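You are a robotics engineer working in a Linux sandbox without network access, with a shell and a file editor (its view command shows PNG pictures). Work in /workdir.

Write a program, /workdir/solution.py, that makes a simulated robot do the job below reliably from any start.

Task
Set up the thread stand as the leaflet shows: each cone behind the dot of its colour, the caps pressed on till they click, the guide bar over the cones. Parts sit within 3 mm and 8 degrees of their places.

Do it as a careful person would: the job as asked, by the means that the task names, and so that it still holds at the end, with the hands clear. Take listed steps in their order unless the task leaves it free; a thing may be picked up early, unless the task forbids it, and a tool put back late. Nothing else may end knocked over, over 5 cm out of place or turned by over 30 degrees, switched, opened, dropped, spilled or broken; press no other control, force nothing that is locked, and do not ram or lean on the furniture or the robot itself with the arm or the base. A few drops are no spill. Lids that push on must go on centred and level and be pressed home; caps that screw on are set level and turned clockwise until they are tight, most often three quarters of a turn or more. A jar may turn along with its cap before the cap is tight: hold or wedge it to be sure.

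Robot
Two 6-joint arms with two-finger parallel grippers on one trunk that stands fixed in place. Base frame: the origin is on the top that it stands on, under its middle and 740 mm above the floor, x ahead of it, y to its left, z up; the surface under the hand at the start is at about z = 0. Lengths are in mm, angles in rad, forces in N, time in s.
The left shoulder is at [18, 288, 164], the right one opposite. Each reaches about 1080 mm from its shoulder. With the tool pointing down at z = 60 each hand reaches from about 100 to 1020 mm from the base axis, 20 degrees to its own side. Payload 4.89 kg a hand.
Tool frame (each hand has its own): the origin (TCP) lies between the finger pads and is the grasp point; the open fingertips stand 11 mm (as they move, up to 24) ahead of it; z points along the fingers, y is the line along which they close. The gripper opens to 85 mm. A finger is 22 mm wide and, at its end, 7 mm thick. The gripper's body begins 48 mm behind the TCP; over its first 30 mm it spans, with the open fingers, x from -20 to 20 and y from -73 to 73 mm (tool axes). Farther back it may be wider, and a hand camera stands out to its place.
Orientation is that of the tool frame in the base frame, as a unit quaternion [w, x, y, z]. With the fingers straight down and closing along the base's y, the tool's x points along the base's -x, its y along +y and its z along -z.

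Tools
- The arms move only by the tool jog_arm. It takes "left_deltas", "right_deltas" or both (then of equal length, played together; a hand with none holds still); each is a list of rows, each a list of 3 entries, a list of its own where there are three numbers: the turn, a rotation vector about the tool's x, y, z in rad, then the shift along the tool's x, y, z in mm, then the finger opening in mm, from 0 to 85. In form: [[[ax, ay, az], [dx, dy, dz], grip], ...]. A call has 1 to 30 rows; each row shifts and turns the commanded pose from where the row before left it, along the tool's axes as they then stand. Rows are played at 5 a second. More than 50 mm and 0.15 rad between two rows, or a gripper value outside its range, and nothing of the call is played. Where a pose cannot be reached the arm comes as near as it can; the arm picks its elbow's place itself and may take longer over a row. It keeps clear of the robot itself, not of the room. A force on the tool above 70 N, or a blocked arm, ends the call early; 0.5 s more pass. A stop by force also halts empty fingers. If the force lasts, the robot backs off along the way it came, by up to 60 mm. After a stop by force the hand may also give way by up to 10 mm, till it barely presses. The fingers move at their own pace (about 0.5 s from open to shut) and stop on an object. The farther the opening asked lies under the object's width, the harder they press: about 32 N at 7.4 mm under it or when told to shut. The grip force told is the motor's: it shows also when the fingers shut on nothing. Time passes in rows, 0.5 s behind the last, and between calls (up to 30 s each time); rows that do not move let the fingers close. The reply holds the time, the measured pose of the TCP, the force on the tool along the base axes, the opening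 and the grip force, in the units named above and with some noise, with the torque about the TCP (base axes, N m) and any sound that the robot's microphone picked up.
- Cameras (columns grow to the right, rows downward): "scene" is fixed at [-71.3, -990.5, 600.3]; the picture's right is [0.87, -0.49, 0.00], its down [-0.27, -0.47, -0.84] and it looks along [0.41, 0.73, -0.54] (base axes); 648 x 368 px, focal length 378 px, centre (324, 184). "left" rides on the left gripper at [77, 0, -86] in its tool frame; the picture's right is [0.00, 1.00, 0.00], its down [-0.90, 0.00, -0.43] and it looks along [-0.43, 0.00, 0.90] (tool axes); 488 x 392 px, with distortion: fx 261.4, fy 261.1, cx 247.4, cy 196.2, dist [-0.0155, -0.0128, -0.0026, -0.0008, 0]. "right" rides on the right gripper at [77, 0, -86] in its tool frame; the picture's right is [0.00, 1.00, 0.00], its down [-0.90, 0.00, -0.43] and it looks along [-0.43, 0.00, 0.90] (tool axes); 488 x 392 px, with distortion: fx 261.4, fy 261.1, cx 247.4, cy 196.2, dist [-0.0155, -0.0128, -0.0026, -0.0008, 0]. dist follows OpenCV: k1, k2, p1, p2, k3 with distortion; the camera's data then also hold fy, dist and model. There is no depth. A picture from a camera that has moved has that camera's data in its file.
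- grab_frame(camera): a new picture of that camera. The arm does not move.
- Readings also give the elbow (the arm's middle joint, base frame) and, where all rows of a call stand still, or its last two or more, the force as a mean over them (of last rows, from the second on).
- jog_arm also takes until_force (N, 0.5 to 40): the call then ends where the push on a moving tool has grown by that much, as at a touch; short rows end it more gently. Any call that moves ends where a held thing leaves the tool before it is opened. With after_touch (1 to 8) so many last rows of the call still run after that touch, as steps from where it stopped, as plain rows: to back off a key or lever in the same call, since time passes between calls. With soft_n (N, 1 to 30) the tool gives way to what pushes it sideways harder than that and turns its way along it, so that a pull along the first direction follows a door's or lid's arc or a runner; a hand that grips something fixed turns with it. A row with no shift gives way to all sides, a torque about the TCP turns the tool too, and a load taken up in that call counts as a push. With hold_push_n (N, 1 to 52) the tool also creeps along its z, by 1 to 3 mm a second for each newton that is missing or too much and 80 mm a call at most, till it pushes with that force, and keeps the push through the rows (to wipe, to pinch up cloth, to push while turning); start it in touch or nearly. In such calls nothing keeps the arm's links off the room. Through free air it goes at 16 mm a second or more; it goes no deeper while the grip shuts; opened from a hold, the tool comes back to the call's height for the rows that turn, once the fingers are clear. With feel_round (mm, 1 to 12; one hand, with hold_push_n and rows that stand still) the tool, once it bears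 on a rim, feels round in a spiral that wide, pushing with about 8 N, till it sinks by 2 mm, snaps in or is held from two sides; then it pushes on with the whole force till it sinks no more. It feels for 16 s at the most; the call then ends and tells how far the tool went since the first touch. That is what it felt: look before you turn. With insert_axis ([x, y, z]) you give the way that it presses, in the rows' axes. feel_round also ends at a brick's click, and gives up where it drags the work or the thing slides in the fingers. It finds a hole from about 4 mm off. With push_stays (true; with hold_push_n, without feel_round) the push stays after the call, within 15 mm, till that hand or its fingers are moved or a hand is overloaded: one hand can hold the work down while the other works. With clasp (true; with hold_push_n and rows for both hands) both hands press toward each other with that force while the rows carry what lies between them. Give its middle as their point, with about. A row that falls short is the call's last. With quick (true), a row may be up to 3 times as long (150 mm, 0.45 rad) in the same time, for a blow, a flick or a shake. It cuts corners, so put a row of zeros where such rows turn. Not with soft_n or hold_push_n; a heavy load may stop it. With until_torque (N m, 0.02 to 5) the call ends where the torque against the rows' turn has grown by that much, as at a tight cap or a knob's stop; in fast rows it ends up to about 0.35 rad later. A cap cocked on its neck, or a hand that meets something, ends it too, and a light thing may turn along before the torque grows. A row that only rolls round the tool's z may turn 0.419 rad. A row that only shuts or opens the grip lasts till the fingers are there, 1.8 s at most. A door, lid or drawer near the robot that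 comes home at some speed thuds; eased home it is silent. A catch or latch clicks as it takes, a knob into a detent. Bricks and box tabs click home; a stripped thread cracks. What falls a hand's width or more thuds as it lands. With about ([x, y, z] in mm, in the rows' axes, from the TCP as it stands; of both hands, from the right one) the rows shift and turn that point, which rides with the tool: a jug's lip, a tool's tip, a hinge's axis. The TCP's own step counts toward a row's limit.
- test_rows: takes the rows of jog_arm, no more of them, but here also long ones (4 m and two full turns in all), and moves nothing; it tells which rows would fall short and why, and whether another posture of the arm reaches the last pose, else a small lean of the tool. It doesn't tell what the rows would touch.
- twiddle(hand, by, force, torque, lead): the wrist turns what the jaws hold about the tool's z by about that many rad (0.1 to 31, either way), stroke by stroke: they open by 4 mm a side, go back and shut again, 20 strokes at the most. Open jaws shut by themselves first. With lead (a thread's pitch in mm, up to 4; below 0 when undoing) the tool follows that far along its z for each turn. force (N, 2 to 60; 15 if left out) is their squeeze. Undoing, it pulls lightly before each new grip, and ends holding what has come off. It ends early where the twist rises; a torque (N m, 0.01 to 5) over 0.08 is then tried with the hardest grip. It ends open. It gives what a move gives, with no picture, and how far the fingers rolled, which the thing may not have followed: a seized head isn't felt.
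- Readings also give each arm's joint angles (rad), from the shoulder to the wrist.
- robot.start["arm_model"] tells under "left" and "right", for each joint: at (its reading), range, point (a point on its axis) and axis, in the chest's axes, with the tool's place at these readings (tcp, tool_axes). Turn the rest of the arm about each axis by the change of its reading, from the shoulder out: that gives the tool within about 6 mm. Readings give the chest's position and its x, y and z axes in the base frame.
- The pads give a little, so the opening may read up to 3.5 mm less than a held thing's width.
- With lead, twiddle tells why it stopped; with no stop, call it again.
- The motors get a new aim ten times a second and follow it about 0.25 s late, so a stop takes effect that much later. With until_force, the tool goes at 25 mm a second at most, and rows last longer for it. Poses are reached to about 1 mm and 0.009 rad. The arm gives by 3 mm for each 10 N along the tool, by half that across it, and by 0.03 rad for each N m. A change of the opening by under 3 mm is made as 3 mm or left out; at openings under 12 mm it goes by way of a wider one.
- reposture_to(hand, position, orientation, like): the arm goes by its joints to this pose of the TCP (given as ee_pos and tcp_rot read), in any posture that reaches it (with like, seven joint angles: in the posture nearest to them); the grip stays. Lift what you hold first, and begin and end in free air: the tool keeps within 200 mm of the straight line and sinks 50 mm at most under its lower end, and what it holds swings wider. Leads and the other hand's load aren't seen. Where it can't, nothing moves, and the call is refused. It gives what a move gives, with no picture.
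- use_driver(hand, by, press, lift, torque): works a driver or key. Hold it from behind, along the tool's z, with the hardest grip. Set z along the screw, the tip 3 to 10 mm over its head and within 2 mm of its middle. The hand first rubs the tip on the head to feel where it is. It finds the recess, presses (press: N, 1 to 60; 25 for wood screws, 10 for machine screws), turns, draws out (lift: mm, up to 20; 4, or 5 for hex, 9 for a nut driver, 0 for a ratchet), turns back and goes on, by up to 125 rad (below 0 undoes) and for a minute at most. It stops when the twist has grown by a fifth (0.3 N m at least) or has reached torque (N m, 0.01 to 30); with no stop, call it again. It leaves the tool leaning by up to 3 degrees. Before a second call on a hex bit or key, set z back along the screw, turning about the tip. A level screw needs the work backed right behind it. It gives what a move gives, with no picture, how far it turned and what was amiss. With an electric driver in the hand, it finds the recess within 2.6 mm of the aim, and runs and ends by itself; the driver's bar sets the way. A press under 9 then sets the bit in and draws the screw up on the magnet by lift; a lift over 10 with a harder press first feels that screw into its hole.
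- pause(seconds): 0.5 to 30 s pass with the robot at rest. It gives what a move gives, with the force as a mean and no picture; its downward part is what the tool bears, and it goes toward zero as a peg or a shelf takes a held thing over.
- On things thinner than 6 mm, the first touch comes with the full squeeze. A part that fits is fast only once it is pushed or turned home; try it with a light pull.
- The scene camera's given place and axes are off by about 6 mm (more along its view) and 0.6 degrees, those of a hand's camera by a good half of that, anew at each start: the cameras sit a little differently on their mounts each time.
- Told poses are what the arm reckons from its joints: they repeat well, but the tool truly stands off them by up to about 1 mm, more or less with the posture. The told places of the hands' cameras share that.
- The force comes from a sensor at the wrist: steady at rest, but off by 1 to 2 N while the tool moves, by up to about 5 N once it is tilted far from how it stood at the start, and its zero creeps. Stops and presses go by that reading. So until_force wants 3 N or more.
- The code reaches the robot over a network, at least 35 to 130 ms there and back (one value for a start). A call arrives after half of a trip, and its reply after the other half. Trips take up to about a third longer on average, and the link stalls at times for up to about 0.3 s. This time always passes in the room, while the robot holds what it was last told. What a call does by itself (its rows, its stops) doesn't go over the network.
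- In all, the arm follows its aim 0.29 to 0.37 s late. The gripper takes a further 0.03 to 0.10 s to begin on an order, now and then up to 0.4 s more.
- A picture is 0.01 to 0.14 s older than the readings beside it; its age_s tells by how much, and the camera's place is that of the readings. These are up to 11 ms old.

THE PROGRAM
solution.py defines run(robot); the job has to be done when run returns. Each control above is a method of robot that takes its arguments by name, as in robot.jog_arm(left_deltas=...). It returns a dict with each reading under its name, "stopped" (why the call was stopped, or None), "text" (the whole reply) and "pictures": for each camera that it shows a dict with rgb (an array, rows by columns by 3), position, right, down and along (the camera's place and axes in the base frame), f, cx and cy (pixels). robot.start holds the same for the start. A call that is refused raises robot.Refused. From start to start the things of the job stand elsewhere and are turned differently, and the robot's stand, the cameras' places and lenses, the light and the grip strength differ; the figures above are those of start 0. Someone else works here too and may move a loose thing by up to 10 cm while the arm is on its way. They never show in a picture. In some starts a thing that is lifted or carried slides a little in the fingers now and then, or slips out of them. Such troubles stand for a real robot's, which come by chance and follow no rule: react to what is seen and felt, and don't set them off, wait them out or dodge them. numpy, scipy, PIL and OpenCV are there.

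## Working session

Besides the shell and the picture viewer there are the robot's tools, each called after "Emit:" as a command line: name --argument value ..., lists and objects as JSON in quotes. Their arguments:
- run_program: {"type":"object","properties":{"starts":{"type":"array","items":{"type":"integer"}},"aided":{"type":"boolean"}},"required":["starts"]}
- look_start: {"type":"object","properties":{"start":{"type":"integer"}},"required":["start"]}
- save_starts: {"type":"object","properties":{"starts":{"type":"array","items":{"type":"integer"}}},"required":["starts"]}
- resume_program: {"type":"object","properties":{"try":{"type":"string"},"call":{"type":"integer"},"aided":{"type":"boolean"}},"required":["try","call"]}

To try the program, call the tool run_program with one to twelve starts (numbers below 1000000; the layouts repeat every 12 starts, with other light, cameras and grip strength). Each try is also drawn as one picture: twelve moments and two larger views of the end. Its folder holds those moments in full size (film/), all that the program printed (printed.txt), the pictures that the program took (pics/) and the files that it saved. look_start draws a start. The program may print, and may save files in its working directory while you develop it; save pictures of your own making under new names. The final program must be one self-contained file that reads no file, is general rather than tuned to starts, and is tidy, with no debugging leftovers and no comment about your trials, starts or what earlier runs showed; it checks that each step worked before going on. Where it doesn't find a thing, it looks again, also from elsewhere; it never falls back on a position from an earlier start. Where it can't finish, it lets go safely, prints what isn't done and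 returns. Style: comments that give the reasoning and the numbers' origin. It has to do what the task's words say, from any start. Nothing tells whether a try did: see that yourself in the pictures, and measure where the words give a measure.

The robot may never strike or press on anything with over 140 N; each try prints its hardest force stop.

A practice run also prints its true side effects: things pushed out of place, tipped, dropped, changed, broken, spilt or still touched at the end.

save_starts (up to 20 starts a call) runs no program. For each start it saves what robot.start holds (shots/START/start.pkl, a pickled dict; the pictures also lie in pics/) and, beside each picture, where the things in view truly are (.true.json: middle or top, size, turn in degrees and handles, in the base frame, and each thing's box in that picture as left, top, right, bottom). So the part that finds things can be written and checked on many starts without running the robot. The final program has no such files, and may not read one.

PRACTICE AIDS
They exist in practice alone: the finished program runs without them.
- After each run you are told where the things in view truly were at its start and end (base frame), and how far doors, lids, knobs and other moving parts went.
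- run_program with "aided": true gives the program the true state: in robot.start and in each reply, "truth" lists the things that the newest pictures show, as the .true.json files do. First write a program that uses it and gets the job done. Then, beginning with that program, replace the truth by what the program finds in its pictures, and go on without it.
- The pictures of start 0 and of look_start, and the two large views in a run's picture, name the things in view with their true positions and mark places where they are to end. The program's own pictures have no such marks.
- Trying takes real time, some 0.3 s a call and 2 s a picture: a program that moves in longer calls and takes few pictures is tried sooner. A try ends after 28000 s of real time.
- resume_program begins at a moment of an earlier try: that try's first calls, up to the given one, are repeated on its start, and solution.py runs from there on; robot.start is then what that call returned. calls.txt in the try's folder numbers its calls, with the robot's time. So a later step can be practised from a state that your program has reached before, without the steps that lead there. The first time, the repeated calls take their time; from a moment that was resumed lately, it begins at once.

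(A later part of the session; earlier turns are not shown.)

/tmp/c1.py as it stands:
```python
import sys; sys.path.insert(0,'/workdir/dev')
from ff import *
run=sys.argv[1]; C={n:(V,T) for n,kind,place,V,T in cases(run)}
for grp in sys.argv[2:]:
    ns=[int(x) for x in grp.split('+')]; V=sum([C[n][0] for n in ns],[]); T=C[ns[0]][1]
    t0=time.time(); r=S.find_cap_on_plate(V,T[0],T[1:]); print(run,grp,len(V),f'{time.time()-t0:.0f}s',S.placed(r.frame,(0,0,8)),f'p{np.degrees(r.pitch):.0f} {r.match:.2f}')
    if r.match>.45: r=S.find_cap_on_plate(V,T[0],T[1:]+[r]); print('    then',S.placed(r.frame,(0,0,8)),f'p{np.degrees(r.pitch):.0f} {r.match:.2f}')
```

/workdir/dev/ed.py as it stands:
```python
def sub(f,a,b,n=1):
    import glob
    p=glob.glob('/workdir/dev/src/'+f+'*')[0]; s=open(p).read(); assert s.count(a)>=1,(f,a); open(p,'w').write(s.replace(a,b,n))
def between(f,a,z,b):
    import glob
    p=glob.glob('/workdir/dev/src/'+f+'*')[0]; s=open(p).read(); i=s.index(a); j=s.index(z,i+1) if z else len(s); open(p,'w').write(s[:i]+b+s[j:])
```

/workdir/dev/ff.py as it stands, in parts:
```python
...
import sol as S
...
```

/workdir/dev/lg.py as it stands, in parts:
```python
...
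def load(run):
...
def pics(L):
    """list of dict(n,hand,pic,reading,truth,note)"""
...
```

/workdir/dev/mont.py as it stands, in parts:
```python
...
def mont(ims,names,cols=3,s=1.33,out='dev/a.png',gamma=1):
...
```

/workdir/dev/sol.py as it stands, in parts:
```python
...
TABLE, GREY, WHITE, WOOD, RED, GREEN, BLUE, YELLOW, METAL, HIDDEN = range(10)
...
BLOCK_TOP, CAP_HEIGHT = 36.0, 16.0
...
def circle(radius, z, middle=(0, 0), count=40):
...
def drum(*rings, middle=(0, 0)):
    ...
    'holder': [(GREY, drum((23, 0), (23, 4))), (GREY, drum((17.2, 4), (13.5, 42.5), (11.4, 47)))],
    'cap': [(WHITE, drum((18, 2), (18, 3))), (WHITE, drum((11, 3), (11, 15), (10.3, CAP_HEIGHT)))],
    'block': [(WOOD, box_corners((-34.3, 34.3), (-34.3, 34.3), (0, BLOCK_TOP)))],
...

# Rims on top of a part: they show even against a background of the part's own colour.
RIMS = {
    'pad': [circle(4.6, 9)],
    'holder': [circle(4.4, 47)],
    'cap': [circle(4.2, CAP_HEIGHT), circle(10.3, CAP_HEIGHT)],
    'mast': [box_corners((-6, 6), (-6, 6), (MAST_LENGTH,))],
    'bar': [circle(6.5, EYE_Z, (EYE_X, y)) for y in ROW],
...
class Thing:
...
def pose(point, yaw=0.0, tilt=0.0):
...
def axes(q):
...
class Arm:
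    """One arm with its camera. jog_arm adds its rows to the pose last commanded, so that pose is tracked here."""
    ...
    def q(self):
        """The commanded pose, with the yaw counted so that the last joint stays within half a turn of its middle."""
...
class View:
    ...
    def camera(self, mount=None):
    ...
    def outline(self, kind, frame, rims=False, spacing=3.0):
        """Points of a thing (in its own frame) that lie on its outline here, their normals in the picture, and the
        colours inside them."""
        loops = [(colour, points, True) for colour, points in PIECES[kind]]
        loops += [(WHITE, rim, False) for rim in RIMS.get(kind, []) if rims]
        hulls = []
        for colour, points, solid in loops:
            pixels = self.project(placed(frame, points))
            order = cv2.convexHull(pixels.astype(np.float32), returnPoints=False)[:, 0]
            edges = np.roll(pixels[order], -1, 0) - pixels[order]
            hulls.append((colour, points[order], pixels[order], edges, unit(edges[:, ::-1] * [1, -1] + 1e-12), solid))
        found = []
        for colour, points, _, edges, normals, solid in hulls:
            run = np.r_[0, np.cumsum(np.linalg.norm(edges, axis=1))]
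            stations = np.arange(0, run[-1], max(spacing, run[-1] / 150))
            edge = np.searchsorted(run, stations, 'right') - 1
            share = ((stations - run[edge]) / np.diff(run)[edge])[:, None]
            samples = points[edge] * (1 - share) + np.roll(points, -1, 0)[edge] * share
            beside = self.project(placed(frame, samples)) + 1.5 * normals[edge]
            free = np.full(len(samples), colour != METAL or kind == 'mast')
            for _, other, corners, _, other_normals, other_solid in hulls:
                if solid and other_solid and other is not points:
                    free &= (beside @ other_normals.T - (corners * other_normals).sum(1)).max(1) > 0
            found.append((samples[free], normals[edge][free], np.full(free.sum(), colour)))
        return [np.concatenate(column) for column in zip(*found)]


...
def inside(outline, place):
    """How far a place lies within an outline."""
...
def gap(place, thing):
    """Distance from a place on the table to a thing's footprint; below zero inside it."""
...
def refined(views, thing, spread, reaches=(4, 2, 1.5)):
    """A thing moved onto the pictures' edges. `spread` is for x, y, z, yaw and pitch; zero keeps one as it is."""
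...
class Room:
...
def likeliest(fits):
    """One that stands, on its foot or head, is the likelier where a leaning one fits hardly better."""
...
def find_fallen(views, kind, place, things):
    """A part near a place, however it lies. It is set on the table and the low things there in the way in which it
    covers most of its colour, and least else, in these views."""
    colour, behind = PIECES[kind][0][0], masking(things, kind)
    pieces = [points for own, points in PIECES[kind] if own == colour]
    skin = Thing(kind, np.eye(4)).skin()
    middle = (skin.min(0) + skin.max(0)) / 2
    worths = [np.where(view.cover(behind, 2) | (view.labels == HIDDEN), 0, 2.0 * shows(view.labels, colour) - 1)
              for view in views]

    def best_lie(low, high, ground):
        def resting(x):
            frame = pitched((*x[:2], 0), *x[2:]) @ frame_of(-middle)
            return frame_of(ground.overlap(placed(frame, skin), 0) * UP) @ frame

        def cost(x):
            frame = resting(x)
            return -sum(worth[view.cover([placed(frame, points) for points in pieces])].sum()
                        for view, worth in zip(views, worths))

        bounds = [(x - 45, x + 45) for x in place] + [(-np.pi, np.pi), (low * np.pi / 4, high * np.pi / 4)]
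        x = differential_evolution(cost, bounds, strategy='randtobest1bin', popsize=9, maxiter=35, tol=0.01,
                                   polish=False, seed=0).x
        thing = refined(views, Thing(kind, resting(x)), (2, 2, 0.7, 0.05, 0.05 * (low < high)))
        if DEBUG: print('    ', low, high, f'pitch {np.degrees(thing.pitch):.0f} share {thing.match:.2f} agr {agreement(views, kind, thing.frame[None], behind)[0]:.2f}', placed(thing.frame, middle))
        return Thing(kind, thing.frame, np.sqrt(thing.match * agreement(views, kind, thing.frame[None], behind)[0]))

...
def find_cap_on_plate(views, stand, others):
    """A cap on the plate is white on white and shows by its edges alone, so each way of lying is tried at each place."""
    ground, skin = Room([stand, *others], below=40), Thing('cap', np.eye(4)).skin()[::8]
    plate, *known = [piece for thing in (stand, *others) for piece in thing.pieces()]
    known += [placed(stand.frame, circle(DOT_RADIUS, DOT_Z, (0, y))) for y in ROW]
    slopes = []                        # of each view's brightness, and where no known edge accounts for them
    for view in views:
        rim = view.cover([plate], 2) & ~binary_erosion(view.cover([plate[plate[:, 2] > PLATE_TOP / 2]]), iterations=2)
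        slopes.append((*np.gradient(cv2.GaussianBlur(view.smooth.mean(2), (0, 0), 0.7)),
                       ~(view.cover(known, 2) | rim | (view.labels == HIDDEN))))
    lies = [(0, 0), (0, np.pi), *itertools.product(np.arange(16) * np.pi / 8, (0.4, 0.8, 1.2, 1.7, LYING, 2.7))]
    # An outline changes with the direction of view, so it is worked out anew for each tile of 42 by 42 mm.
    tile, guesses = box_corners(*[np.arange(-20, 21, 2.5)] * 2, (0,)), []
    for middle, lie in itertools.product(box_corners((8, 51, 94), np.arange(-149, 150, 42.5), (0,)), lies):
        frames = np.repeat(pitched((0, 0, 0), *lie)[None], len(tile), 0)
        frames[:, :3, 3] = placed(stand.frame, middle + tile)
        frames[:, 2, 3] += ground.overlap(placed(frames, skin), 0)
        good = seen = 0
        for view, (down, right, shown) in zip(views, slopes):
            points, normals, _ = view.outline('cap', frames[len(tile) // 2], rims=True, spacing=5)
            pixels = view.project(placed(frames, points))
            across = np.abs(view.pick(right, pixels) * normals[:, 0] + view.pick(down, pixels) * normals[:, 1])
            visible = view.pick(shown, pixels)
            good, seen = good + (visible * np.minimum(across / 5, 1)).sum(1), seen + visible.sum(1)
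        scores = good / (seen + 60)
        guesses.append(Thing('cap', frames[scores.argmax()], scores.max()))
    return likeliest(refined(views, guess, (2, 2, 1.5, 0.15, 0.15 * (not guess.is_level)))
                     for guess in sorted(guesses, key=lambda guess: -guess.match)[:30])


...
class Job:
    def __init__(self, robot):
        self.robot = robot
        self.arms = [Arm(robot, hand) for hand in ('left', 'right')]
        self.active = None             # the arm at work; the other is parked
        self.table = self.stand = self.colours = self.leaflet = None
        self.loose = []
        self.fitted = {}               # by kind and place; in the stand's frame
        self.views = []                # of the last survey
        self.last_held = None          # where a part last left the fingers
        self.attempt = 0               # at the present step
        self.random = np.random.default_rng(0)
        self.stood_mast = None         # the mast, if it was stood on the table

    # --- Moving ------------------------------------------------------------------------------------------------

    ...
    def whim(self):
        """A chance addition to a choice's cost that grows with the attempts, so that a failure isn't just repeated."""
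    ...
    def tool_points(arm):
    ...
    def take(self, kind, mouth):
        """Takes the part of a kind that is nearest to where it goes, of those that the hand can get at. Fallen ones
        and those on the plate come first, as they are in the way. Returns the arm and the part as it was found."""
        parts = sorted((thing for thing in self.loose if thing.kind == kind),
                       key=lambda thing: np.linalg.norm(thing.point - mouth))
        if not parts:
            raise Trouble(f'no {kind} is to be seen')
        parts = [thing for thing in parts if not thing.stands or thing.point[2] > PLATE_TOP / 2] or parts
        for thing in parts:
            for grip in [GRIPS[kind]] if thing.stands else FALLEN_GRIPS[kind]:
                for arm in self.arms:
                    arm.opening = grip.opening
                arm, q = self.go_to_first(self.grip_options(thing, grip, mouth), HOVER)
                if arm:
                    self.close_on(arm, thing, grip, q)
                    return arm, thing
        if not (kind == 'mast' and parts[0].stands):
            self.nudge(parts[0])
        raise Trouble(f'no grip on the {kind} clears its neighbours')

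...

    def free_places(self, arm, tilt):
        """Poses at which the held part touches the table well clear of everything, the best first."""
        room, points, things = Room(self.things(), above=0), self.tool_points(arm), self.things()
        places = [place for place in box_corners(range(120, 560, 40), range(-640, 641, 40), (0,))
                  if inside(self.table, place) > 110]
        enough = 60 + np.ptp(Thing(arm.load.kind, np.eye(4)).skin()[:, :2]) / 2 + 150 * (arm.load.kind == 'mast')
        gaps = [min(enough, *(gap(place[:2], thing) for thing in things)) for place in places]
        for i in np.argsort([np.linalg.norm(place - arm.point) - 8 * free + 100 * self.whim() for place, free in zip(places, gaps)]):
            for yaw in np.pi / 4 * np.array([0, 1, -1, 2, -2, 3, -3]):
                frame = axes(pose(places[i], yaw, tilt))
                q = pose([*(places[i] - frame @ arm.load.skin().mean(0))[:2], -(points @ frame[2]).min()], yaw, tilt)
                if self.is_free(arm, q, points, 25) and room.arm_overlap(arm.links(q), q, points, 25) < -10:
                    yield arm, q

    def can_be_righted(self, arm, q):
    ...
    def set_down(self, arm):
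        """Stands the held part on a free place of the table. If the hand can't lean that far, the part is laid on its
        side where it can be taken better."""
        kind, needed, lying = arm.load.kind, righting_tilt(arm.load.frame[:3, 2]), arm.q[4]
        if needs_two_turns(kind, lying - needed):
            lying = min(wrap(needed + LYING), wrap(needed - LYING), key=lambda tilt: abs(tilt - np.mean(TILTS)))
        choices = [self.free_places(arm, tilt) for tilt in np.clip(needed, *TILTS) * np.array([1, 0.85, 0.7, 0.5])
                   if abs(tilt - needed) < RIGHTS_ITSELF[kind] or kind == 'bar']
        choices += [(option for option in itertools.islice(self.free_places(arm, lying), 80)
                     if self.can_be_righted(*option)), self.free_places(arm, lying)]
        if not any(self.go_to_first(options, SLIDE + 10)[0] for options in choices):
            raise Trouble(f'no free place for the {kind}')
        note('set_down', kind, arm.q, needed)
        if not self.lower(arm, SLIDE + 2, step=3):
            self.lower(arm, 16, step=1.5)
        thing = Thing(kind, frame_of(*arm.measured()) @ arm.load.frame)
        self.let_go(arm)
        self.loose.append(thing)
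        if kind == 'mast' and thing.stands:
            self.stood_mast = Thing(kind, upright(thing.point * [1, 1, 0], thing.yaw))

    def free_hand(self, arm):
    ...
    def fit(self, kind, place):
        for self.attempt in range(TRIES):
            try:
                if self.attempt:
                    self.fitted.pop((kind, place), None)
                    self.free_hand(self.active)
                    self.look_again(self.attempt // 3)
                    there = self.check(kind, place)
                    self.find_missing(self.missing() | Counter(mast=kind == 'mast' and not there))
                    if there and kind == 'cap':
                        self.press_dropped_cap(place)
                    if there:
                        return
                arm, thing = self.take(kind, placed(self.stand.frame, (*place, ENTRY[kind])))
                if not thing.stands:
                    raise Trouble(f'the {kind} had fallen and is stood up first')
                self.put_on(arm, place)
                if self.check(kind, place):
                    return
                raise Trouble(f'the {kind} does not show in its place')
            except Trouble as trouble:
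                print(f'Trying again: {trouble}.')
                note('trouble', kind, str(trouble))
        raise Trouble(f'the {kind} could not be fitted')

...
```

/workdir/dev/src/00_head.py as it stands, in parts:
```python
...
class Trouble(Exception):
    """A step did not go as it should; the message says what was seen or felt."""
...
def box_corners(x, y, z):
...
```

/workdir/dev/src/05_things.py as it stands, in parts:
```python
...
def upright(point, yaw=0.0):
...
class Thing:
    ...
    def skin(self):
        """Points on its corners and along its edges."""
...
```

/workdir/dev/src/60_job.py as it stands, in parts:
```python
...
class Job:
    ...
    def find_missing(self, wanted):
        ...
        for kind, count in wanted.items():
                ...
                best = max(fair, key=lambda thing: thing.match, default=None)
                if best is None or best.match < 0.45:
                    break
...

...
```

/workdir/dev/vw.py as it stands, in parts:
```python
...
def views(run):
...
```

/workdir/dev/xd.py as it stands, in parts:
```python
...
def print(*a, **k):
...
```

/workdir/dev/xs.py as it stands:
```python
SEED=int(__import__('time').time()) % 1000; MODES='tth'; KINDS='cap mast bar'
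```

View /workdir/dev/a.png

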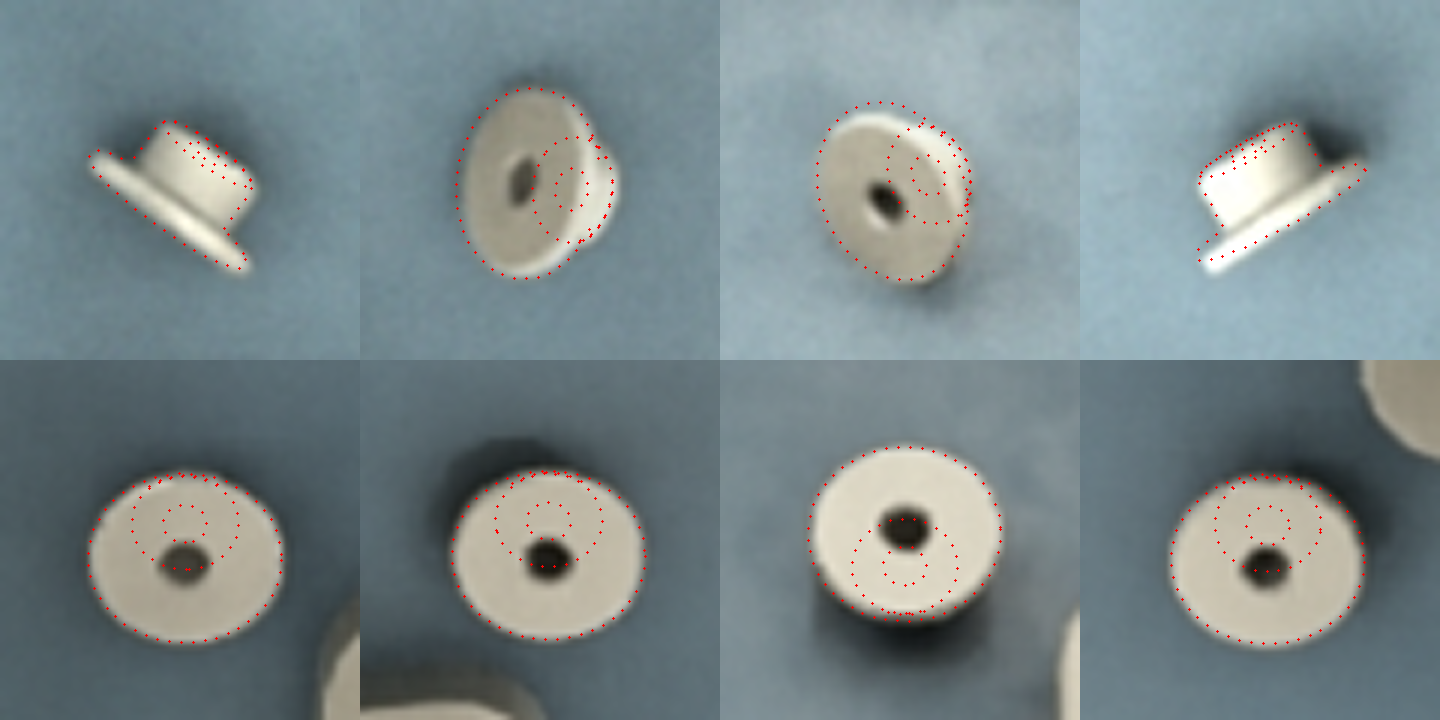

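```bash
cd /workdir/dev; cp sol.py /tmp/sol_old.py; cat > /tmp/p.py <<'E'
import sys; sys.path.insert(0,'/workdir/dev')
from ed import *
sub('05',"""    'cap': [(WHITE, drum((18, 2), (18, 3))), (WHITE, drum((11, 3), (11, 15), (10.3, CAP_HEIGHT)))],""",
"""    'cap': [(WHITE, drum((17, 0), (18, 1.5), (18, 2.5), (17, 4))), (WHITE, drum((11, 4), (11, 15), (10.3, CAP_HEIGHT)))],""")
sub('05',"# Rims on top of a part: they","# Rims on top of a part, or (at height 0) under it: they")
sub('05',"circle(10.3, CAP_HEIGHT)],","circle(10.3, CAP_HEIGHT), circle(4.4, 0), circle(17, 0)],")
sub('20',"""        loops += [(WHITE, rim, False) for rim in RIMS.get(kind, []) if rims]
""","""        eye = (self.camera()[0] - frame[:3, 3]) @ frame[:3, 2]
        loops += [(WHITE, rim, False) for rim in RIMS.get(kind, []) if rims and (eye > rim[0, 2]) == (rim[0, 2] > 0)]
""")
sub('55','''    return likeliest(refined(views, guess, (2, 2, 1.5, 0.15, 0.15 * (not guess.is_level)))
                     for guess in sorted(guesses, key=lambda guess: -guess.match)[:30])
''','''    found = []
    for guess in sorted(guesses, key=lambda guess: -guess.match)[:30]:
        thing = refined(views, guess, (2, 2, 1.5, 0.15, 0.15 * (not guess.is_level)))
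        found.append(Thing('cap', thing.frame, np.sqrt(thing.match * guess.match)))
    return likeliest(found)
''')
E
python /tmp/p.py; ./build.sh; cat > /tmp/c2.py <<'E'
import sys; sys.path.insert(0,'/workdir/dev'); sys.path.insert(0,'/tmp')
from vw import *
import sol_old as O
for run in ('030_start60','030_start61','030_start62'):
    L,P,get=views(run); R=[]
    for n,k,kw,r,notes in L['log']:
        for t in notes:
            if t[0]=='load' and t[1]=='cap':
                v=get(n-1); out=[]
                for M in (O,S):
                    v.__class__=M.View; f=M.refined([v],M.Thing('cap',t[2]),(1,1,.5,0,0)); out.append(f)
                R.append(np.r_[v.tool[:3,:3].T@(out[1].point-out[0].point),out[0].match,out[1].match])
    print(run,len(R),np.mean(R,0),np.std(R,0))
E
python /tmp/c2.py; (python /tmp/c1.py 030_start62 1112+1124 > /tmp/o1 &) ; python /tmp/c1.py 030_start60 1013+1025; sleep 5; cat /tmp/o1
```

```text
030_start60 4 [-0.02 -0.01 -0.02  0.78  0.81] [0.07 0.02 0.06 0.05 0.08]
030_start61 4 [-0.1  -0.02  0.08  0.79  0.82] [0.07 0.01 0.07 0.05 0.07]
030_start62 6 [-0.07 -0.01  0.05  0.81  0.87] [0.08 0.02 0.06 0.07 0.05]
030_start60 1013+1025 8 59s [372.   21.1  26.8] p1 0.58
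    then [394.  -63.9  30.2] p124 0.48
030_start62 1112+1124 7 54s [ 328.6 -256.5   26.9] p-0 0.49
    then [433.9 -83.   36.5] p91 0.39
```

```bash
cd /workdir/dev; sed -i 's/best.match < 0.45/best.match < 0.43/' src/60_job.py; ./build.sh dev/xs.py dev/xd.py; cat >> dbg.py <<'E'
E
```

```text
(no output)
```

Emit:
run_program --starts '[61,62]' --aided true

```text
start 61: the program ran to its end; ended at 1999 s after 1556 calls; force stops 0; side effects: none; picture: runs/031_start61/film.png
truly, at the start (base frame, mm): thread stand base middle [356.0, 100.0, 74.0], turned -91.0 degrees; felt pad middle [253.0, 482.0, 5.0], turned -179.0 degrees; cone holder middle [306.0, -405.0, 24.0], turned 149.0 degrees; yellow thread cone middle [418.0, -219.0, 53.0], turned -114.0 degrees; felt pad middle [351.0, 496.0, 5.0], turned 3.0 degrees; cone holder middle [113.0, 1.0, 24.0], turned -65.0 degrees; green thread cone middle [469.0, 330.0, 53.0], turned -4.0 degrees; felt pad middle [511.0, 243.0, 5.0], turned -28.0 degrees; cone holder middle [246.0, -249.0, 24.0], turned -95.0 degrees; red thread cone middle [487.0, -25.0, 53.0], turned -170.0 degrees; blue thread cone middle [478.0, 434.0, 53.0], turned -143.0 degrees; square mast middle [355.0, -318.0, 111.0], turned -99.0 degrees; thread guide bar middle [222.0, 139.0, 13.0], turned 91.0 degrees; spool cap middle [258.0, 359.0, 8.0], turned -124.0 degrees; spool cap middle [331.0, -221.0, 8.0], turned -125.0 degrees; spool cap middle [376.0, 346.0, 8.0], turned -89.0 degrees
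truly, at the end (base frame, mm): thread stand base middle [356.0, 100.0, 74.0], turned -91.0 degrees; felt pad middle [346.0, 58.0, 22.0], turned -179.0 degrees; yellow thread cone middle [352.0, 229.0, 83.0], turned -120.0 degrees; felt pad middle [349.0, 143.0, 22.0], turned -27.0 degrees; green thread cone middle [349.0, 142.0, 83.0], turned -5.0 degrees; felt pad middle [344.0, -28.0, 22.0], turned -15.0 degrees; red thread cone middle [346.0, 57.0, 83.0], turned 169.0 degrees; felt pad middle [351.0, 228.0, 22.0], turned 22.0 degrees; blue thread cone middle [345.0, -28.0, 83.0], turned -162.0 degrees; square mast middle [159.0, -375.0, 6.0], turned 15.0 degrees; thread guide bar middle [222.0, 139.0, 13.0], turned 91.0 degrees; spool cap middle [349.0, 142.0, 145.0], turned 23.0 degrees; spool cap middle [351.0, 227.0, 145.0], turned 94.0 degrees; spool cap middle [347.0, 57.0, 145.0], turned -75.0 degrees; spool cap middle [345.0, -27.0, 145.0], turned 59.0 degrees
Not done: the mast could not be fitted. Still to fit: mast, bar
cpu 182

start 62: the program ran to its end; ended at 2369 s after 1894 calls; force stops 0; side effects: none; picture: runs/031_start62/film.png
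truly, at the start (base frame, mm): thread stand base middle [385.0, -100.0, 74.0], turned -97.0 degrees; felt pad middle [338.0, 287.0, 5.0], turned -4.0 degrees; yellow thread cone middle [524.0, -378.0, 53.0], turned -74.0 degrees; felt pad middle [545.0, 342.0, 5.0], turned 83.0 degrees; cone holder middle [382.0, -600.0, 24.0], turned 108.0 degrees; green thread cone middle [501.0, 139.0, 53.0], turned -80.0 degrees; felt pad middle [216.0, 361.0, 5.0], turned -27.0 degrees; cone holder middle [157.0, -282.0, 24.0], turned 22.0 degrees; red thread cone middle [425.0, -373.0, 53.0], turned -80.0 degrees; cone holder middle [568.0, -470.0, 24.0], turned 87.0 degrees; blue thread cone middle [479.0, 239.0, 53.0], turned -146.0 degrees; square mast middle [395.0, -510.0, 111.0], turned -98.0 degrees; thread guide bar middle [233.0, -58.0, 13.0], turned -91.0 degrees; spool cap middle [251.0, 174.0, 8.0], turned -109.0 degrees; spool cap middle [210.0, -389.0, 8.0], turned -125.0 degrees; spool cap middle [362.0, 191.0, 8.0], turned -118.0 degrees
truly, at the end (base frame, mm): thread stand base middle [385.0, -100.0, 74.0], turned -97.0 degrees; felt pad middle [372.0, -142.0, 22.0], turned -14.0 degrees; yellow thread cone middle [392.0, 28.0, 83.0], turned -80.0 degrees; felt pad middle [382.0, -58.0, 22.0], turned 96.0 degrees; green thread cone middle [382.0, -58.0, 83.0], turned -72.0 degrees; felt pad middle [391.0, 28.0, 22.0], turned -20.0 degrees; red thread cone middle [372.0, -143.0, 83.0], turned -72.0 degrees; felt pad middle [364.0, -226.0, 22.0], turned 50.0 degrees; blue thread cone middle [363.0, -225.0, 83.0], turned 163.0 degrees; spool cap middle [382.0, -57.0, 145.0], turned -67.0 degrees; spool cap middle [372.0, -142.0, 145.0], turned -118.0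 degrees; spool cap middle [392.0, 27.0, 145.0], turned -30.0 degrees; spool cap middle [363.0, -226.0, 145.0], turned -89.0 degrees; mast holder middle [395.0, -510.0, 18.0], turned -98.0 degrees
Not done: the mast could not be fitted. Still to fit: mast, bar
cpu 222
```

```bash
cd /workdir/dev; python fv.py 031 2>&1 | cut -c1-1000; python - <<'E'
from lg import *
for run in('031_start61','031_start62'):
    L=load(run)
    print(sorted({(tuple(np.round(u['centre']).tolist()),u['tilt']) for n,k,kw,r,nt in L['log'] if n>1100 for u in r.get('truth',[]) if u['name']=='square mast'}))
    print([(n,np.round(t[2]).tolist()) for n,k,kw,r,nt in L['log'] for t in nt if t[0]=='strays' and t[1]=='mast'][:2])
E
```

```text
== 031_start61
80 pad out of the fingers: (131 z4 p-0 m0.94)
347 red out of the fingers: (396 z53 p-0 m0.80)
457 yellow out of the fingers: (510 z53 p-0 m0.82)
547 cap dropped h: (598 z9 p-0 m0.94 ERR 128,212,1 tilt 0)
634 cap dropped t: (685 z14 p118 m0.85) taken down -0.8/-1.1 (748 z9 p-0 m0.95)
786 cap dropped h: (837 z9 p-0 m0.93)
875 cap dropped t: (924 z9 p-0 m0.94)
962 mast dropped t: (1013 z6 p90 m0.74) taken down -0.3/1.3 (1077 z5 p90 m0.66) taken down 0.1/1.7 (1151 z5 p90 m0.72) taken down -0.6/-0.6 (1209 z66 p54 m0.14 ERR -6,541,60 tilt 90) (1220 z5 p91 m0.54 ERR 77,-1,-1 tilt 90) 1220[no grip on the mast clears its neighbours] (1268 z5 p90 m0.70 ERR -4,-1,-1 tilt 90) taken down 1.0/1.0 (1397 z13 p86 m0.67 ERR 0,-1,7 tilt 90) taken (1467 z13 p86 m0.67 ERR -1,2,7 tilt 90) taken
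1487 mast out of the fingers: (1545 z76 p47 m0.00 ERR 70,102,-26 tilt 17) 1555[the fingers shut to 0.0 mm on the mast]
== 031_start62 117[the pad is not where it was] (160 z21 p41 m0.39 ERR -262,-133,-2 tilt 0) (172 z58 p43 m0.10 ERR 40,-291,35 tilt 0) (183 z5 p-0 m0.91)
552 cap dropped t: (607 z9 p-0 m0.93 ERR 95,78,1 tilt 0)
658 cap dropped t: (712 z9 p-0 m0.93)
750 cap dropped h: (802 z9 p180 m0.90) taken down 0.7/2.8 (878 z14 p116 m0.83) taken down -0.2/1.8 905[the right arm fell short of its aim] down -0.2/1.8 (959 z13 p116 m0.84) taken down 1.1/1.3 (1026 z8 p-0 m0.62)
1068 cap dropped t: (1119 z9 p-0 m0.95)
1281 mast dropped t: (1332 z6 p90 m0.59) (1341 z62 p57 m0.28 ERR -406,12,56 tilt 90) (1350 z5 p90 m0.47 ERR -14,-23,-1 tilt 90) taken down 0.9/0.9 (1411 z75 p48 m0.17 ERR -55,200,-30 tilt 0) (1424 z6 p90 m0.10 ERR -40,45,-99 tilt 0) 1434[the fingers shut to 0.0 mm on the mast] 1486[the right arm fell short of its aim] (1540 z6 p90 m0.02 ERR -99,226,0 tilt 90) (1547 z7 p90 m0.42 ERR 29,46,1 tilt 90) 1557[the fingers shut to 0.0 mm on the mast] 1609[the right arm fell short of its aim] (1661 z6 p90 m0.04 ERR -106,404,0 tilt 90) (1669 z6 p90 m0.42 ERR 28,45,0 tilt 90) 1679[the fingers shut to 0.0 mm on the mast] (1733 z77 p47 m0.00 ERR -92,422,71 tilt 90) (1741 z6 p90 m0.42 ERR 28,45,0 tilt 90) 1751[the fingers shut to 0.0 mm on the mast] (1811 z9 p88 m0.43 ERR 29,46,3 tilt 90) taken down 0.8/2.3 (1887 z6 p90 m0.52 ERR -3,3,0 tilt 90) 1893[the right arm fell short of its aim]
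[((-3.0, -199.0, 46.0), 90), ((-2.0, -200.0, 6.0), 90), ((-2.0, -199.0, 6.0), 90), ((-2.0, -199.0, 46.0), 90), ((94.0, -298.0, 101.0), 20), ((98.0, -299.0, 101.0), 19), ((110.0, -302.0, 102.0), 17), ((119.0, -200.0, 105.0), 180), ((119.0, -200.0, 113.0), 180), ((119.0, -200.0, 144.0), 180), ((119.0, -199.0, 105.0), 180), ((119.0, -159.0, 6.0), 90), ((119.0, -159.0, 45.0), 90), ((121.0, -200.0, 105.0), 0), ((121.0, -200.0, 146.0), 0), ((121.0, -193.0, 105.0), 3), ((122.0, -200.0, 115.0), 0), ((123.0, -220.0, 149.0), 3), ((149.0, -306.0, 6.0), 90), ((149.0, -305.0, 6.0), 90), ((149.0, -303.0, 46.0), 90), ((150.0, -303.0, 6.0), 90), ((150.0, -303.0, 7.0), 90), ((159.0, -375.0, 6.0), 90)]
[(1002, [[441.0, -23.0], [109.0, 332.0], [434.0, -84.0]]), (1066, [[119.0, -198.0], [110.0, 331.0], [120.0, -304.0]])]
[((52.0, -609.0, 6.0), 90), ((52.0, -609.0, 46.0), 90), ((53.0, -609.0, 6.0), 90), ((82.0, -640.0, 6.0), 90), ((82.0, -640.0, 14.0), 90), ((82.0, -640.0, 46.0), 90), ((97.0, -545.0, 101.0), 19), ((98.0, -544.0, 101.0), 18), ((98.0, -543.0, 101.0), 18), ((119.0, -520.0, 105.0), 0), ((120.0, -520.0, 105.0), 0), ((120.0, -520.0, 114.0), 0), ((120.0, -520.0, 146.0), 0), ((120.0, -519.0, 105.0), 0), ((394.0, -510.0, 151.0), 0), ((395.0, -510.0, 111.0), 0), ((395.0, -510.0, 196.0), 0), ((469.0, -337.0, 46.0), 90), ((470.0, -337.0, 6.0), 90), ((476.0, -341.0, 10.0), 89)]
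[(1321, [[471.0, -337.0], [143.0, -448.0], [110.0, -329.0], [451.0, -407.0]]), (1403, [[109.0, -330.0], [19.0, -330.0], [120.0, -519.0]])]
```

```bash
cd /workdir/dev; cat > /tmp/m1.py <<'E'
import sys; sys.path.insert(0,'/workdir/dev')
from vw import *
run,lo,hi=sys.argv[1],int(sys.argv[2]),int(sys.argv[3]); L=load(run); last=None
for n,k,kw,r,notes in L['log']:
    if lo<=n<=hi:
        m=[(np.round(u['centre']).astype(int).tolist(),u['tilt']) for u in r.get('truth',[]) if u['name']=='square mast']
        if k=='jog_arm':
            h='left' if 'left_deltas' in kw else 'right'; a=S.Arm(types.SimpleNamespace(start=r),h)
            print(n,h[0],np.round(a.q[:3]).astype(int),a.q[3:].round(1),r[h+'_width'],m,(r['stopped'] or '')[:30],'thud' if 'thud' in r['text'] else '')
E
python /tmp/m1.py 031_start61 1156 1180; python /tmp/m1.py 031_start62 1356 1385
```

```text
1157 r [ 137 -159   24] [0. 1.] 12.1 [([119, -159, 6], 90)]  
1158 r [ 137 -159   24] [0. 1.] 12.1 [([119, -159, 6], 90)]  
1159 r [ 136 -160   64] [0. 1.] 12.1 [([119, -159, 45], 90)]  
1160 r [ 136 -160   64] [0. 1.] 12.1 [([119, -159, 45], 90)]  
1162 r [ 101 -200  162] [ 0.  -0.6] 12.1 [([119, -200, 144], 180)]  
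1163 r [ 101 -200  130] [ 0.  -0.6] 12.1 [([119, -200, 113], 180)]  
1164 r [ 100 -200  122] [ 0.  -0.6] 12.1 [([119, -200, 105], 180)] stopped in row 8 (right hand): 
1165 r [ 100 -200  122] [ 0.  -0.6] 25.7 [([119, -200, 105], 180)]  
1167 r [316 -16 420] [-0.2  0.3] 25.7 [([119, -200, 105], 180)]  
1168 r [316 -16 420] [-0.2  0.3] 85.2 [([119, -200, 105], 180)]  
1171 r [ 405 -167  421] [-0.2  0. ] 85.2 [([119, -200, 105], 180)]  
1174 r [ 375 -306  420] [0.  0.5] 85.2 [([119, -200, 105], 180)]  
1177 r [ 374 -567  420] [-0.4  0.4] 85.2 [([119, -200, 105], 180)]  
1180 r [ 424 -447  420] [-0.2  0.1] 85.2 [([119, -199, 105], 180)]  
1356 r [ 475 -329   28] [-2.1 -0.7] 12.0 [([470, -337, 6], 90)]  
1357 r [ 475 -329   28] [-2.1 -0.7] 12.0 [([470, -337, 6], 90)]  
1358 r [ 474 -329   68] [-2.1 -0.7] 12.0 [([469, -337, 46], 90)]  
1359 r [ 474 -329   68] [-2.1 -0.7] 12.0 [([469, -337, 46], 90)]  
1361 r [ 135 -536  155] [-0.8  0.9] 12.0 [([120, -520, 146], 0)]  
1362 r [ 135 -535  123] [-0.8  0.9] 12.0 [([120, -520, 114], 0)]  
1363 r [ 135 -535  114] [-0.8  0.9] 12.0 [([120, -520, 105], 0)] stopped in row 9 (right hand): 
1364 r [ 135 -535  114] [-0.8  0.9] 26.0 [([119, -520, 105], 0)]  
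1366 r [341 -39 419] [-0.   0.3] 26.0 [([120, -519, 105], 0)]  
1367 r [341 -40 419] [-0.   0.3] 26.0 [([120, -519, 105], 0)]  
1368 r [341 -40 419] [-0.   0.3] 85.2 [([120, -519, 105], 0)]  
1371 r [ 430 -190  419] [-0.  0.] 85.2 [([120, -519, 105], 0)]  
1374 r [ 400 -330  420] [0.2 0.5] 85.2 [([120, -519, 105], 0)]  
1377 r [ 401 -590  420] [-0.3  0.4] 85.2 [([120, -519, 105], 0)]  
1380 r [ 450 -470  421] [0. 0.] 85.2 [([120, -519, 105], 0)]  
1383 r [ 420 -520  430] [-0. -0.] 85.2 [([120, -519, 105], 0)]  
1385 l [341  39 420] [0.  0.3] 26.0 [([120, -519, 105], 0)]  
```

```bash
cd /workdir/dev; cat > /tmp/p.py <<'E'
import sys; sys.path.insert(0,'/workdir/dev')
from ed import *
between('60',"    def free_places(self","            for yaw in np.pi / 4",'''    def free_places(self, arm, tilt):
        """Poses at which the held part touches the table well clear of everything, the best first. An arm's shoulder
        sweeps 220 mm round its foot, low enough to knock over a mast or a cone."""
        room, points, things = Room(self.things(), above=0), self.tool_points(arm), self.things()
        places = [place for place in box_corners(range(160, 560, 40), range(-640, 641, 40), (0,))
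                  if inside(self.table, place) > 110 and all(np.linalg.norm(place - a.foot) > 275 for a in self.arms)]
        enough = 60 + np.ptp(arm.load.skin(), axis=0).max() / 2

        def cost(place):
            free = min(enough, *(gap(place[:2], thing) for thing in things))
            return np.linalg.norm(place - arm.point) - 8 * free + 100 * self.whim()

        for place in sorted(places, key=cost):
''')
sub('60',"frame = axes(pose(places[i], yaw, tilt))","frame = axes(pose(place, yaw, tilt))")
sub('60',"q = pose([*(places[i] - frame","q = pose([*(place - frame")
sub('60',"""        self.stood_mast = None         # the mast, if it was stood on the table
""","""        self.stood_mast = None         # the mast, if it was stood on the table
        self.mast_may_lie = False      # from the hand's going for it till it is stood up again
""")
sub('60',"""            self.stood_mast = Thing(kind, upright(thing.point * [1, 1, 0], thing.yaw))
""","""            self.stood_mast, self.mast_may_lie = Thing(kind, upright(thing.point * [1, 1, 0], thing.yaw)), False
""")
sub('60',"Counter(mast=kind == 'mast' and not there)","Counter(mast=self.mast_may_lie and not there)")
sub('60',"""        if not parts:
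            raise Trouble(f'no {kind} is to be seen')
""","""        self.mast_may_lie = kind == 'mast'
        if not parts:
            raise Trouble(f'no {kind} is to be seen')
""")
sub('55',"bounds = [(x - 45, x + 45) for x in place]","bounds = [(x - reach, x + reach) for x in place]")
sub('55',"""    middle = (skin.min(0) + skin.max(0)) / 2
""","""    middle, reach = (skin.min(0) + skin.max(0)) / 2, max(45, np.ptp(skin, axis=0).max() / 3)
""")
E
python /tmp/p.py; echo "SEED=int(__import__('time').time()) % 1000; MODES='tth'; KINDS='mast bar'" > xs.py;  ./build.sh dev/xs.py dev/xd.py; python ff.py 031_start62 1332 1547 1887;  python ff.py 031_start61 1013 1220
```

```text
1332 mast [ 469.2 -337.5    5.6] yaw 60 pitch 90 m 0.58 2s
1547 mast [  51.  -451.3    6. ] yaw 122 pitch 90 m 0.30 1s
1887 mast [  78.9 -637.2    6. ] yaw -134 pitch 90 m 0.52 1s
1013 mast [440.3 -23.9   6. ] yaw -96 pitch 90 m 0.73 2s
1220 mast [  50.9 -200.9    5.5] yaw 0 pitch 90 m 0.61 1s
```

```bash
cd /workdir/dev; cat > /tmp/p.py <<'E'
import sys; sys.path.insert(0,'/workdir/dev')
from ed import *
between('60',"        places = [place for place in box_corners(range(160","        def cost(place)",'''        size = np.ptp(Thing(arm.load.kind, np.eye(4)).skin(), axis=0).max()
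        places = [place for place in box_corners(range(160, 560, 40), range(-640, 641, 40), (0,))
                  if inside(self.table, place) > 110
                  and min(np.linalg.norm(place - each.foot) for each in self.arms) > (275 if size > 100 else 180)]

''')
sub('60',"free = min(enough, *(gap","free = min(60 + size / 2, *(gap")
E
python /tmp/p.py; for s in 52 55 56; do python res.py 026_start$s 16 2>&1 | tail -1; cp xr.py xr$s.py; done; ./build.sh dev/xs.py dev/xd.py dev/xr52.py
```

```text
resume at call 618
resume at call 829
resume at call 548
```

Emit:
resume_program --try "026_start52" --call 618 --aided true

```text
start 52: the program ran to its end; ended at 1348 s after 532 calls; force stops 0; side effects: none; picture: runs/032_start52/film.png
truly, at the start (base frame, mm): thread stand base middle [379.0, -84.0, 74.0], turned -85.0 degrees; felt pad middle [402.0, 323.0, 5.0], turned 38.0 degrees; cone holder middle [102.0, -134.0, 24.0], turned 2.0 degrees; yellow thread cone middle [505.0, -403.0, 53.0], turned -96.0 degrees; felt pad middle [219.0, 363.0, 5.0], turned 121.0 degrees; cone holder middle [305.0, -543.0, 24.0], turned 90.0 degrees; green thread cone middle [431.0, 144.0, 53.0], turned -91.0 degrees; felt pad middle [130.0, -16.0, 5.0], turned 55.0 degrees; cone holder middle [219.0, -437.0, 24.0], turned -153.0 degrees; red thread cone middle [402.0, -352.0, 53.0], turned -87.0 degrees; felt pad middle [195.0, 128.0, 5.0], turned -126.0 degrees; cone holder middle [149.0, -223.0, 24.0], turned -60.0 degrees; blue thread cone middle [453.0, 227.0, 53.0], turned -117.0 degrees; square mast middle [549.0, -515.0, 111.0], turned -59.0 degrees; thread guide bar middle [245.0, -100.0, 13.0], turned -90.0 degrees; spool cap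 middle [323.0, 206.0, 8.0], turned -91.0 degrees
truly, at the end (base frame, mm): thread stand base middle [379.0, -84.0, 74.0], turned -85.0 degrees; felt pad middle [368.0, -43.0, 22.0], turned 51.0 degrees; yellow thread cone middle [361.0, 41.0, 83.0], turned -76.0 degrees; felt pad middle [360.0, 43.0, 22.0], turned 138.0 degrees; cone holder middle [361.0, 42.0, 50.0], turned 144.0 degrees; green thread cone middle [367.0, -44.0, 83.0], turned -71.0 degrees; felt pad middle [382.0, -212.0, 22.0], turned 18.0 degrees; red thread cone middle [375.0, -127.0, 83.0], turned -83.0 degrees; felt pad middle [375.0, -127.0, 22.0], turned 177.0 degrees; blue thread cone middle [383.0, -213.0, 83.0], turned -158.0 degrees; square mast middle [426.0, -81.0, 123.0], turned -85.0 degrees; thread guide bar middle [298.0, -79.0, 14.0], turned -86.0 degrees; spool cap middle [368.0, -42.0, 145.0], turned -67.0 degrees; spool cap middle [361.0, 42.0, 145.0], turned -95.0 degrees; spool cap middle [375.0, -127.0, 145.0], turned -70.0 degrees; spool cap middle [381.0, -212.0, 145.0], turned -127.0 degrees
Not done: the bar could not be fitted. Still to fit: bar
cpu 38
```

Emit:
resume_program --try "026_start52" --call 618 --aided true

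```text
start 52: the program ran to its end; ended at 1545 s after 546 calls; force stops 0; side effects: none; picture: runs/033_start52/film.png
truly, at the start (base frame, mm): thread stand base middle [379.0, -84.0, 74.0], turned -85.0 degrees; felt pad middle [402.0, 323.0, 5.0], turned 38.0 degrees; cone holder middle [102.0, -134.0, 24.0], turned 2.0 degrees; yellow thread cone middle [505.0, -403.0, 53.0], turned -96.0 degrees; felt pad middle [219.0, 363.0, 5.0], turned 121.0 degrees; cone holder middle [305.0, -543.0, 24.0], turned 90.0 degrees; green thread cone middle [431.0, 144.0, 53.0], turned -91.0 degrees; felt pad middle [130.0, -16.0, 5.0], turned 55.0 degrees; cone holder middle [219.0, -437.0, 24.0], turned -153.0 degrees; red thread cone middle [402.0, -352.0, 53.0], turned -87.0 degrees; felt pad middle [195.0, 128.0, 5.0], turned -126.0 degrees; cone holder middle [149.0, -223.0, 24.0], turned -60.0 degrees; blue thread cone middle [453.0, 227.0, 53.0], turned -117.0 degrees; square mast middle [549.0, -515.0, 111.0], turned -59.0 degrees; thread guide bar middle [245.0, -100.0, 13.0], turned -90.0 degrees; spool cap middle [323.0, 206.0, 8.0], turned -91.0 degrees
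truly, at the end (base frame, mm): thread stand base middle [379.0, -84.0, 74.0], turned -85.0 degrees; felt pad middle [368.0, -43.0, 22.0], turned 51.0 degrees; yellow thread cone middle [361.0, 41.0, 83.0], turned -76.0 degrees; felt pad middle [360.0, 43.0, 22.0], turned 138.0 degrees; cone holder middle [361.0, 42.0, 50.0], turned 145.0 degrees; green thread cone middle [367.0, -44.0, 83.0], turned -71.0 degrees; felt pad middle [382.0, -212.0, 22.0], turned 18.0 degrees; red thread cone middle [375.0, -127.0, 83.0], turned -83.0 degrees; felt pad middle [375.0, -127.0, 22.0], turned 177.0 degrees; blue thread cone middle [382.0, -213.0, 83.0], turned -158.0 degrees; square mast middle [488.0, -28.0, 6.0], turned 15.0 degrees; thread guide bar middle [245.0, -100.0, 13.0], turned -90.0 degrees; spool cap middle [368.0, -42.0, 145.0], turned -67.0 degrees; spool cap middle [361.0, 42.0, 145.0], turned -95.0 degrees; spool cap middle [375.0, -127.0, 145.0], turned -70.0 degrees; spool cap middle [381.0, -212.0, 145.0], turned -127.0 degrees
Not done: the mast could not be fitted. Still to fit: mast, bar
cpu 117
```

```bash
cd /workdir/dev; python fv.py 032 033 2>&1 | sed 's/ ERR [^)]*//g' | cut -c1-700; python - <<'E'
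from lg import *
a=[p for p in pics(load('032_start52')) if p['n']>150]; b=[p for p in pics(load('033_start52')) if p['n']>55]
L=load('032_start52'); n0=[n for n,k,kw,r,nt in L['log'] for t in nt if t[0]=='trouble' and t[1]=='bar'][0]
a=[p for p in a if p['n']>n0][:13]; print([p['n'] for p in a],[p['n'] for p in b[:8]])
S=[a[0],a[5],a[10],a[11]]+b[:4]
mont([p['pic']['rgb'] for p in S],[str(p['n']) for p in S],4,.8,'/workdir/dev/a.png')
E
```

```text
== 032_start52
15 mast dropped t: (66 z13 p86 m0.74) taken down -0.3/1.2 (134 z6 p90 m0.59) (146 z6 p90 m0.54) taken down -0.8/-0.8
238 bar dropped t: 275[the stand is not to be seen] 307[the stand is not to be seen] 339[the stand is not to be seen] 371[the stand is not to be seen] 403[the stand is not to be seen] 435[the stand is not to be seen] 467[the stand is not to be seen] 499[the stand is not to be seen] 531[the stand is not to be seen]
== 033_start52
15 mast dropped h: (70 z76 p60 m0.00) 73[the mast is not in its block] (125 z78 p59 m0.00) 128[the mast is not in its block] (176 z6 p90 m0.21) (188 z23 p90 m0.63) 199[the fingers shut to 0.0 mm on the mast] (245 z6 p90 m0.70) 247 nudge -1,18 250[no grip on the mast clears its neighbours] (296 z67 p74 m0.15) (306 z38 p72 m0.12) (315 z6 p90 m0.70) 320 nudge -2,28 323[no grip on the mast clears its neighbours] (369 z6 p90 m0.70) 374 nudge -1,18 377[no grip on the mast clears its neighbours] (423 z5 p90 m0.64) 428 nudge -1,18 431[no grip on the mast clears its neighbours] (477 z6 p90 m0.69) 482 nudge -2,28 485[no grip on the mast clears its neighbours] (531 z6 p90 m0.61) (540 z9 p88 m0.61) 542 
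[244, 247, 250, 253, 256, 262, 265, 268, 271, 274, 277, 280, 283] [57, 60, 66, 69, 72, 76, 79, 82]
```

View /workdir/dev/a.png

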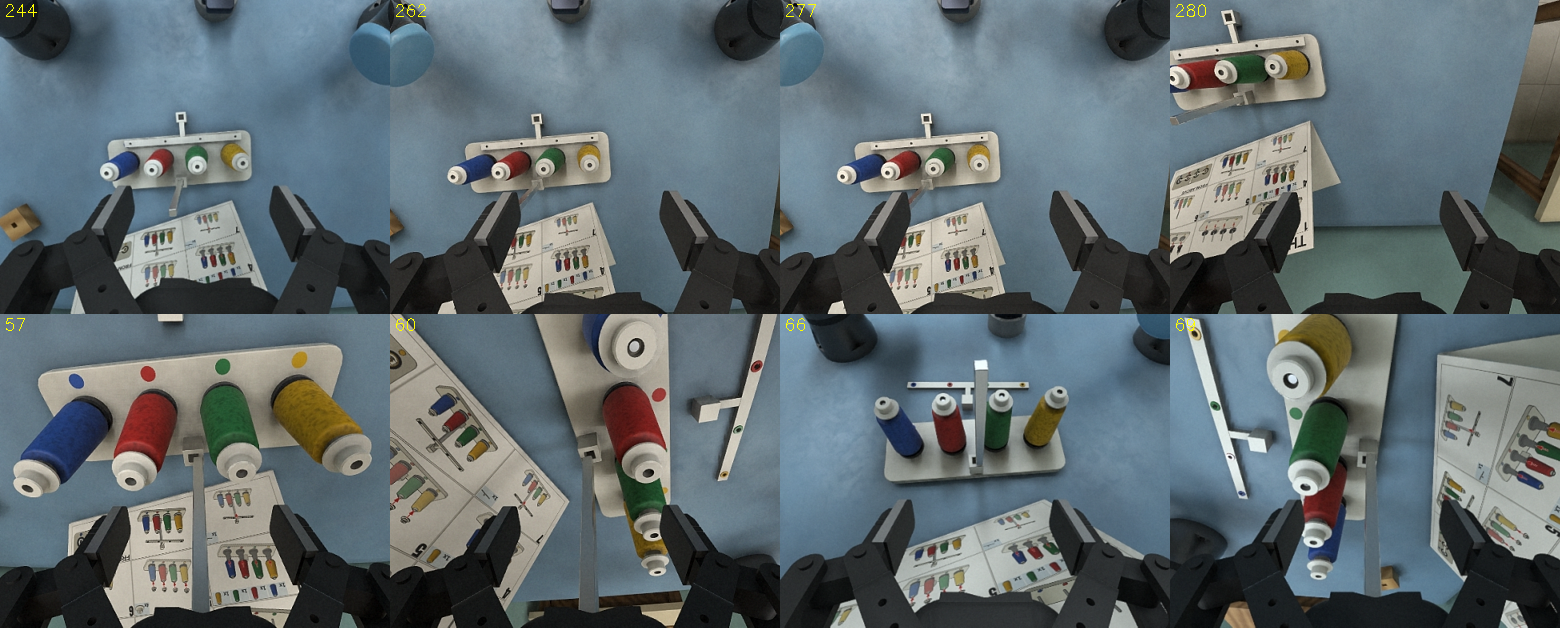

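```bash
cd /workdir/dev; cat > /tmp/s1.py <<'E'
import sys,os; sys.path.insert(0,'/workdir/dev')
from lg import *
for f in sorted(glob.glob('/workdir/runs/*/log.pkl')):
    run=f.split('/')[-2]
    if run<'015': continue
    L=pickle.load(open(f,'rb')); g=None; out=[]
    for n,k,kw,r,notes in L['log']:
        if k=='jog_arm':
            h='left' if 'left_deltas' in kw else 'right'; p=np.array(r[h+'_ee_pos']); still=not np.any([x[1] for x in kw[h+'_deltas']])
            if still and r[h+'_gripper_force']>1 and r[h+'_width']>5 and g is None: g=(p,r['t'],r[h+'_width'])
            if 'left the tool' in (r['stopped'] or '') and g and not still and kw[h+'_deltas'][-1][2]==kw[h+'_deltas'][0][2]:
                out.append(f"w{g[2]:.0f} t{r['t']-g[1]:.1f} up{p[2]-g[0][2]:.0f} xy{np.linalg.norm((p-g[0])[:2]):.0f}")
            if r[h+'_gripper_force']<1 or r[h+'_width']<5: g=None
    if out: print(run,'|',' | '.join(out))
E
python /tmp/s1.py
```

```text
018_start41 | w47 t3.6 up40 xy0
018_start42 | w47 t3.1 up39 xy0 | w47 t16.1 up83 xy401 | w47 t16.5 up58 xy353 | w45 t5.6 up171 xy191
018_start45 | w48 t2.4 up26 xy0
018_start46 | w48 t12.4 up142 xy406 | w45 t3.1 up40 xy0 | w22 t2.8 up40 xy0
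018_start47 | w47 t15.6 up92 xy366
024_start49 | w45 t21.6 up74 xy552
024_start50 | w47 t15.2 up116 xy432
024_start51 | w46 t5.4 up189 xy145
026_start52 | w48 t2.2 up24 xy0
026_start54 | w28 t4.3 up178 xy1
026_start55 | w48 t2.7 up39 xy0
026_start56 | w45 t3.1 up39 xy1
026_start57 | w28 t6.8 up188 xy321 | w44 t3.3 up40 xy0 | w44 t17.4 up71 xy109
026_start58 | w47 t14.0 up142 xy421
026_start59 | w45 t3.0 up39 xy0
028_start52 | w47 t2.4 up24 xy0 | w44 t2.3 up29 xy1 | w44 t2.4 up24 xy0 | w41 t2.3 up18 xy0
029_start54 | w48 t2.6 up33 xy1 | w47 t15.1 up-19 xy227
030_start60 | w45 t3.3 up40 xy0 | w44 t4.8 up189 xy41
030_start61 | w47 t3.1 up40 xy0 | w44 t3.5 up39 xy0 | w36 t6.4 up56 xy114
031_start61 | w47 t2.9 up39 xy1 | w44 t2.8 up39 xy0 | w44 t4.3 up159 xy0 | w12 t9.5 up240 xy48
```

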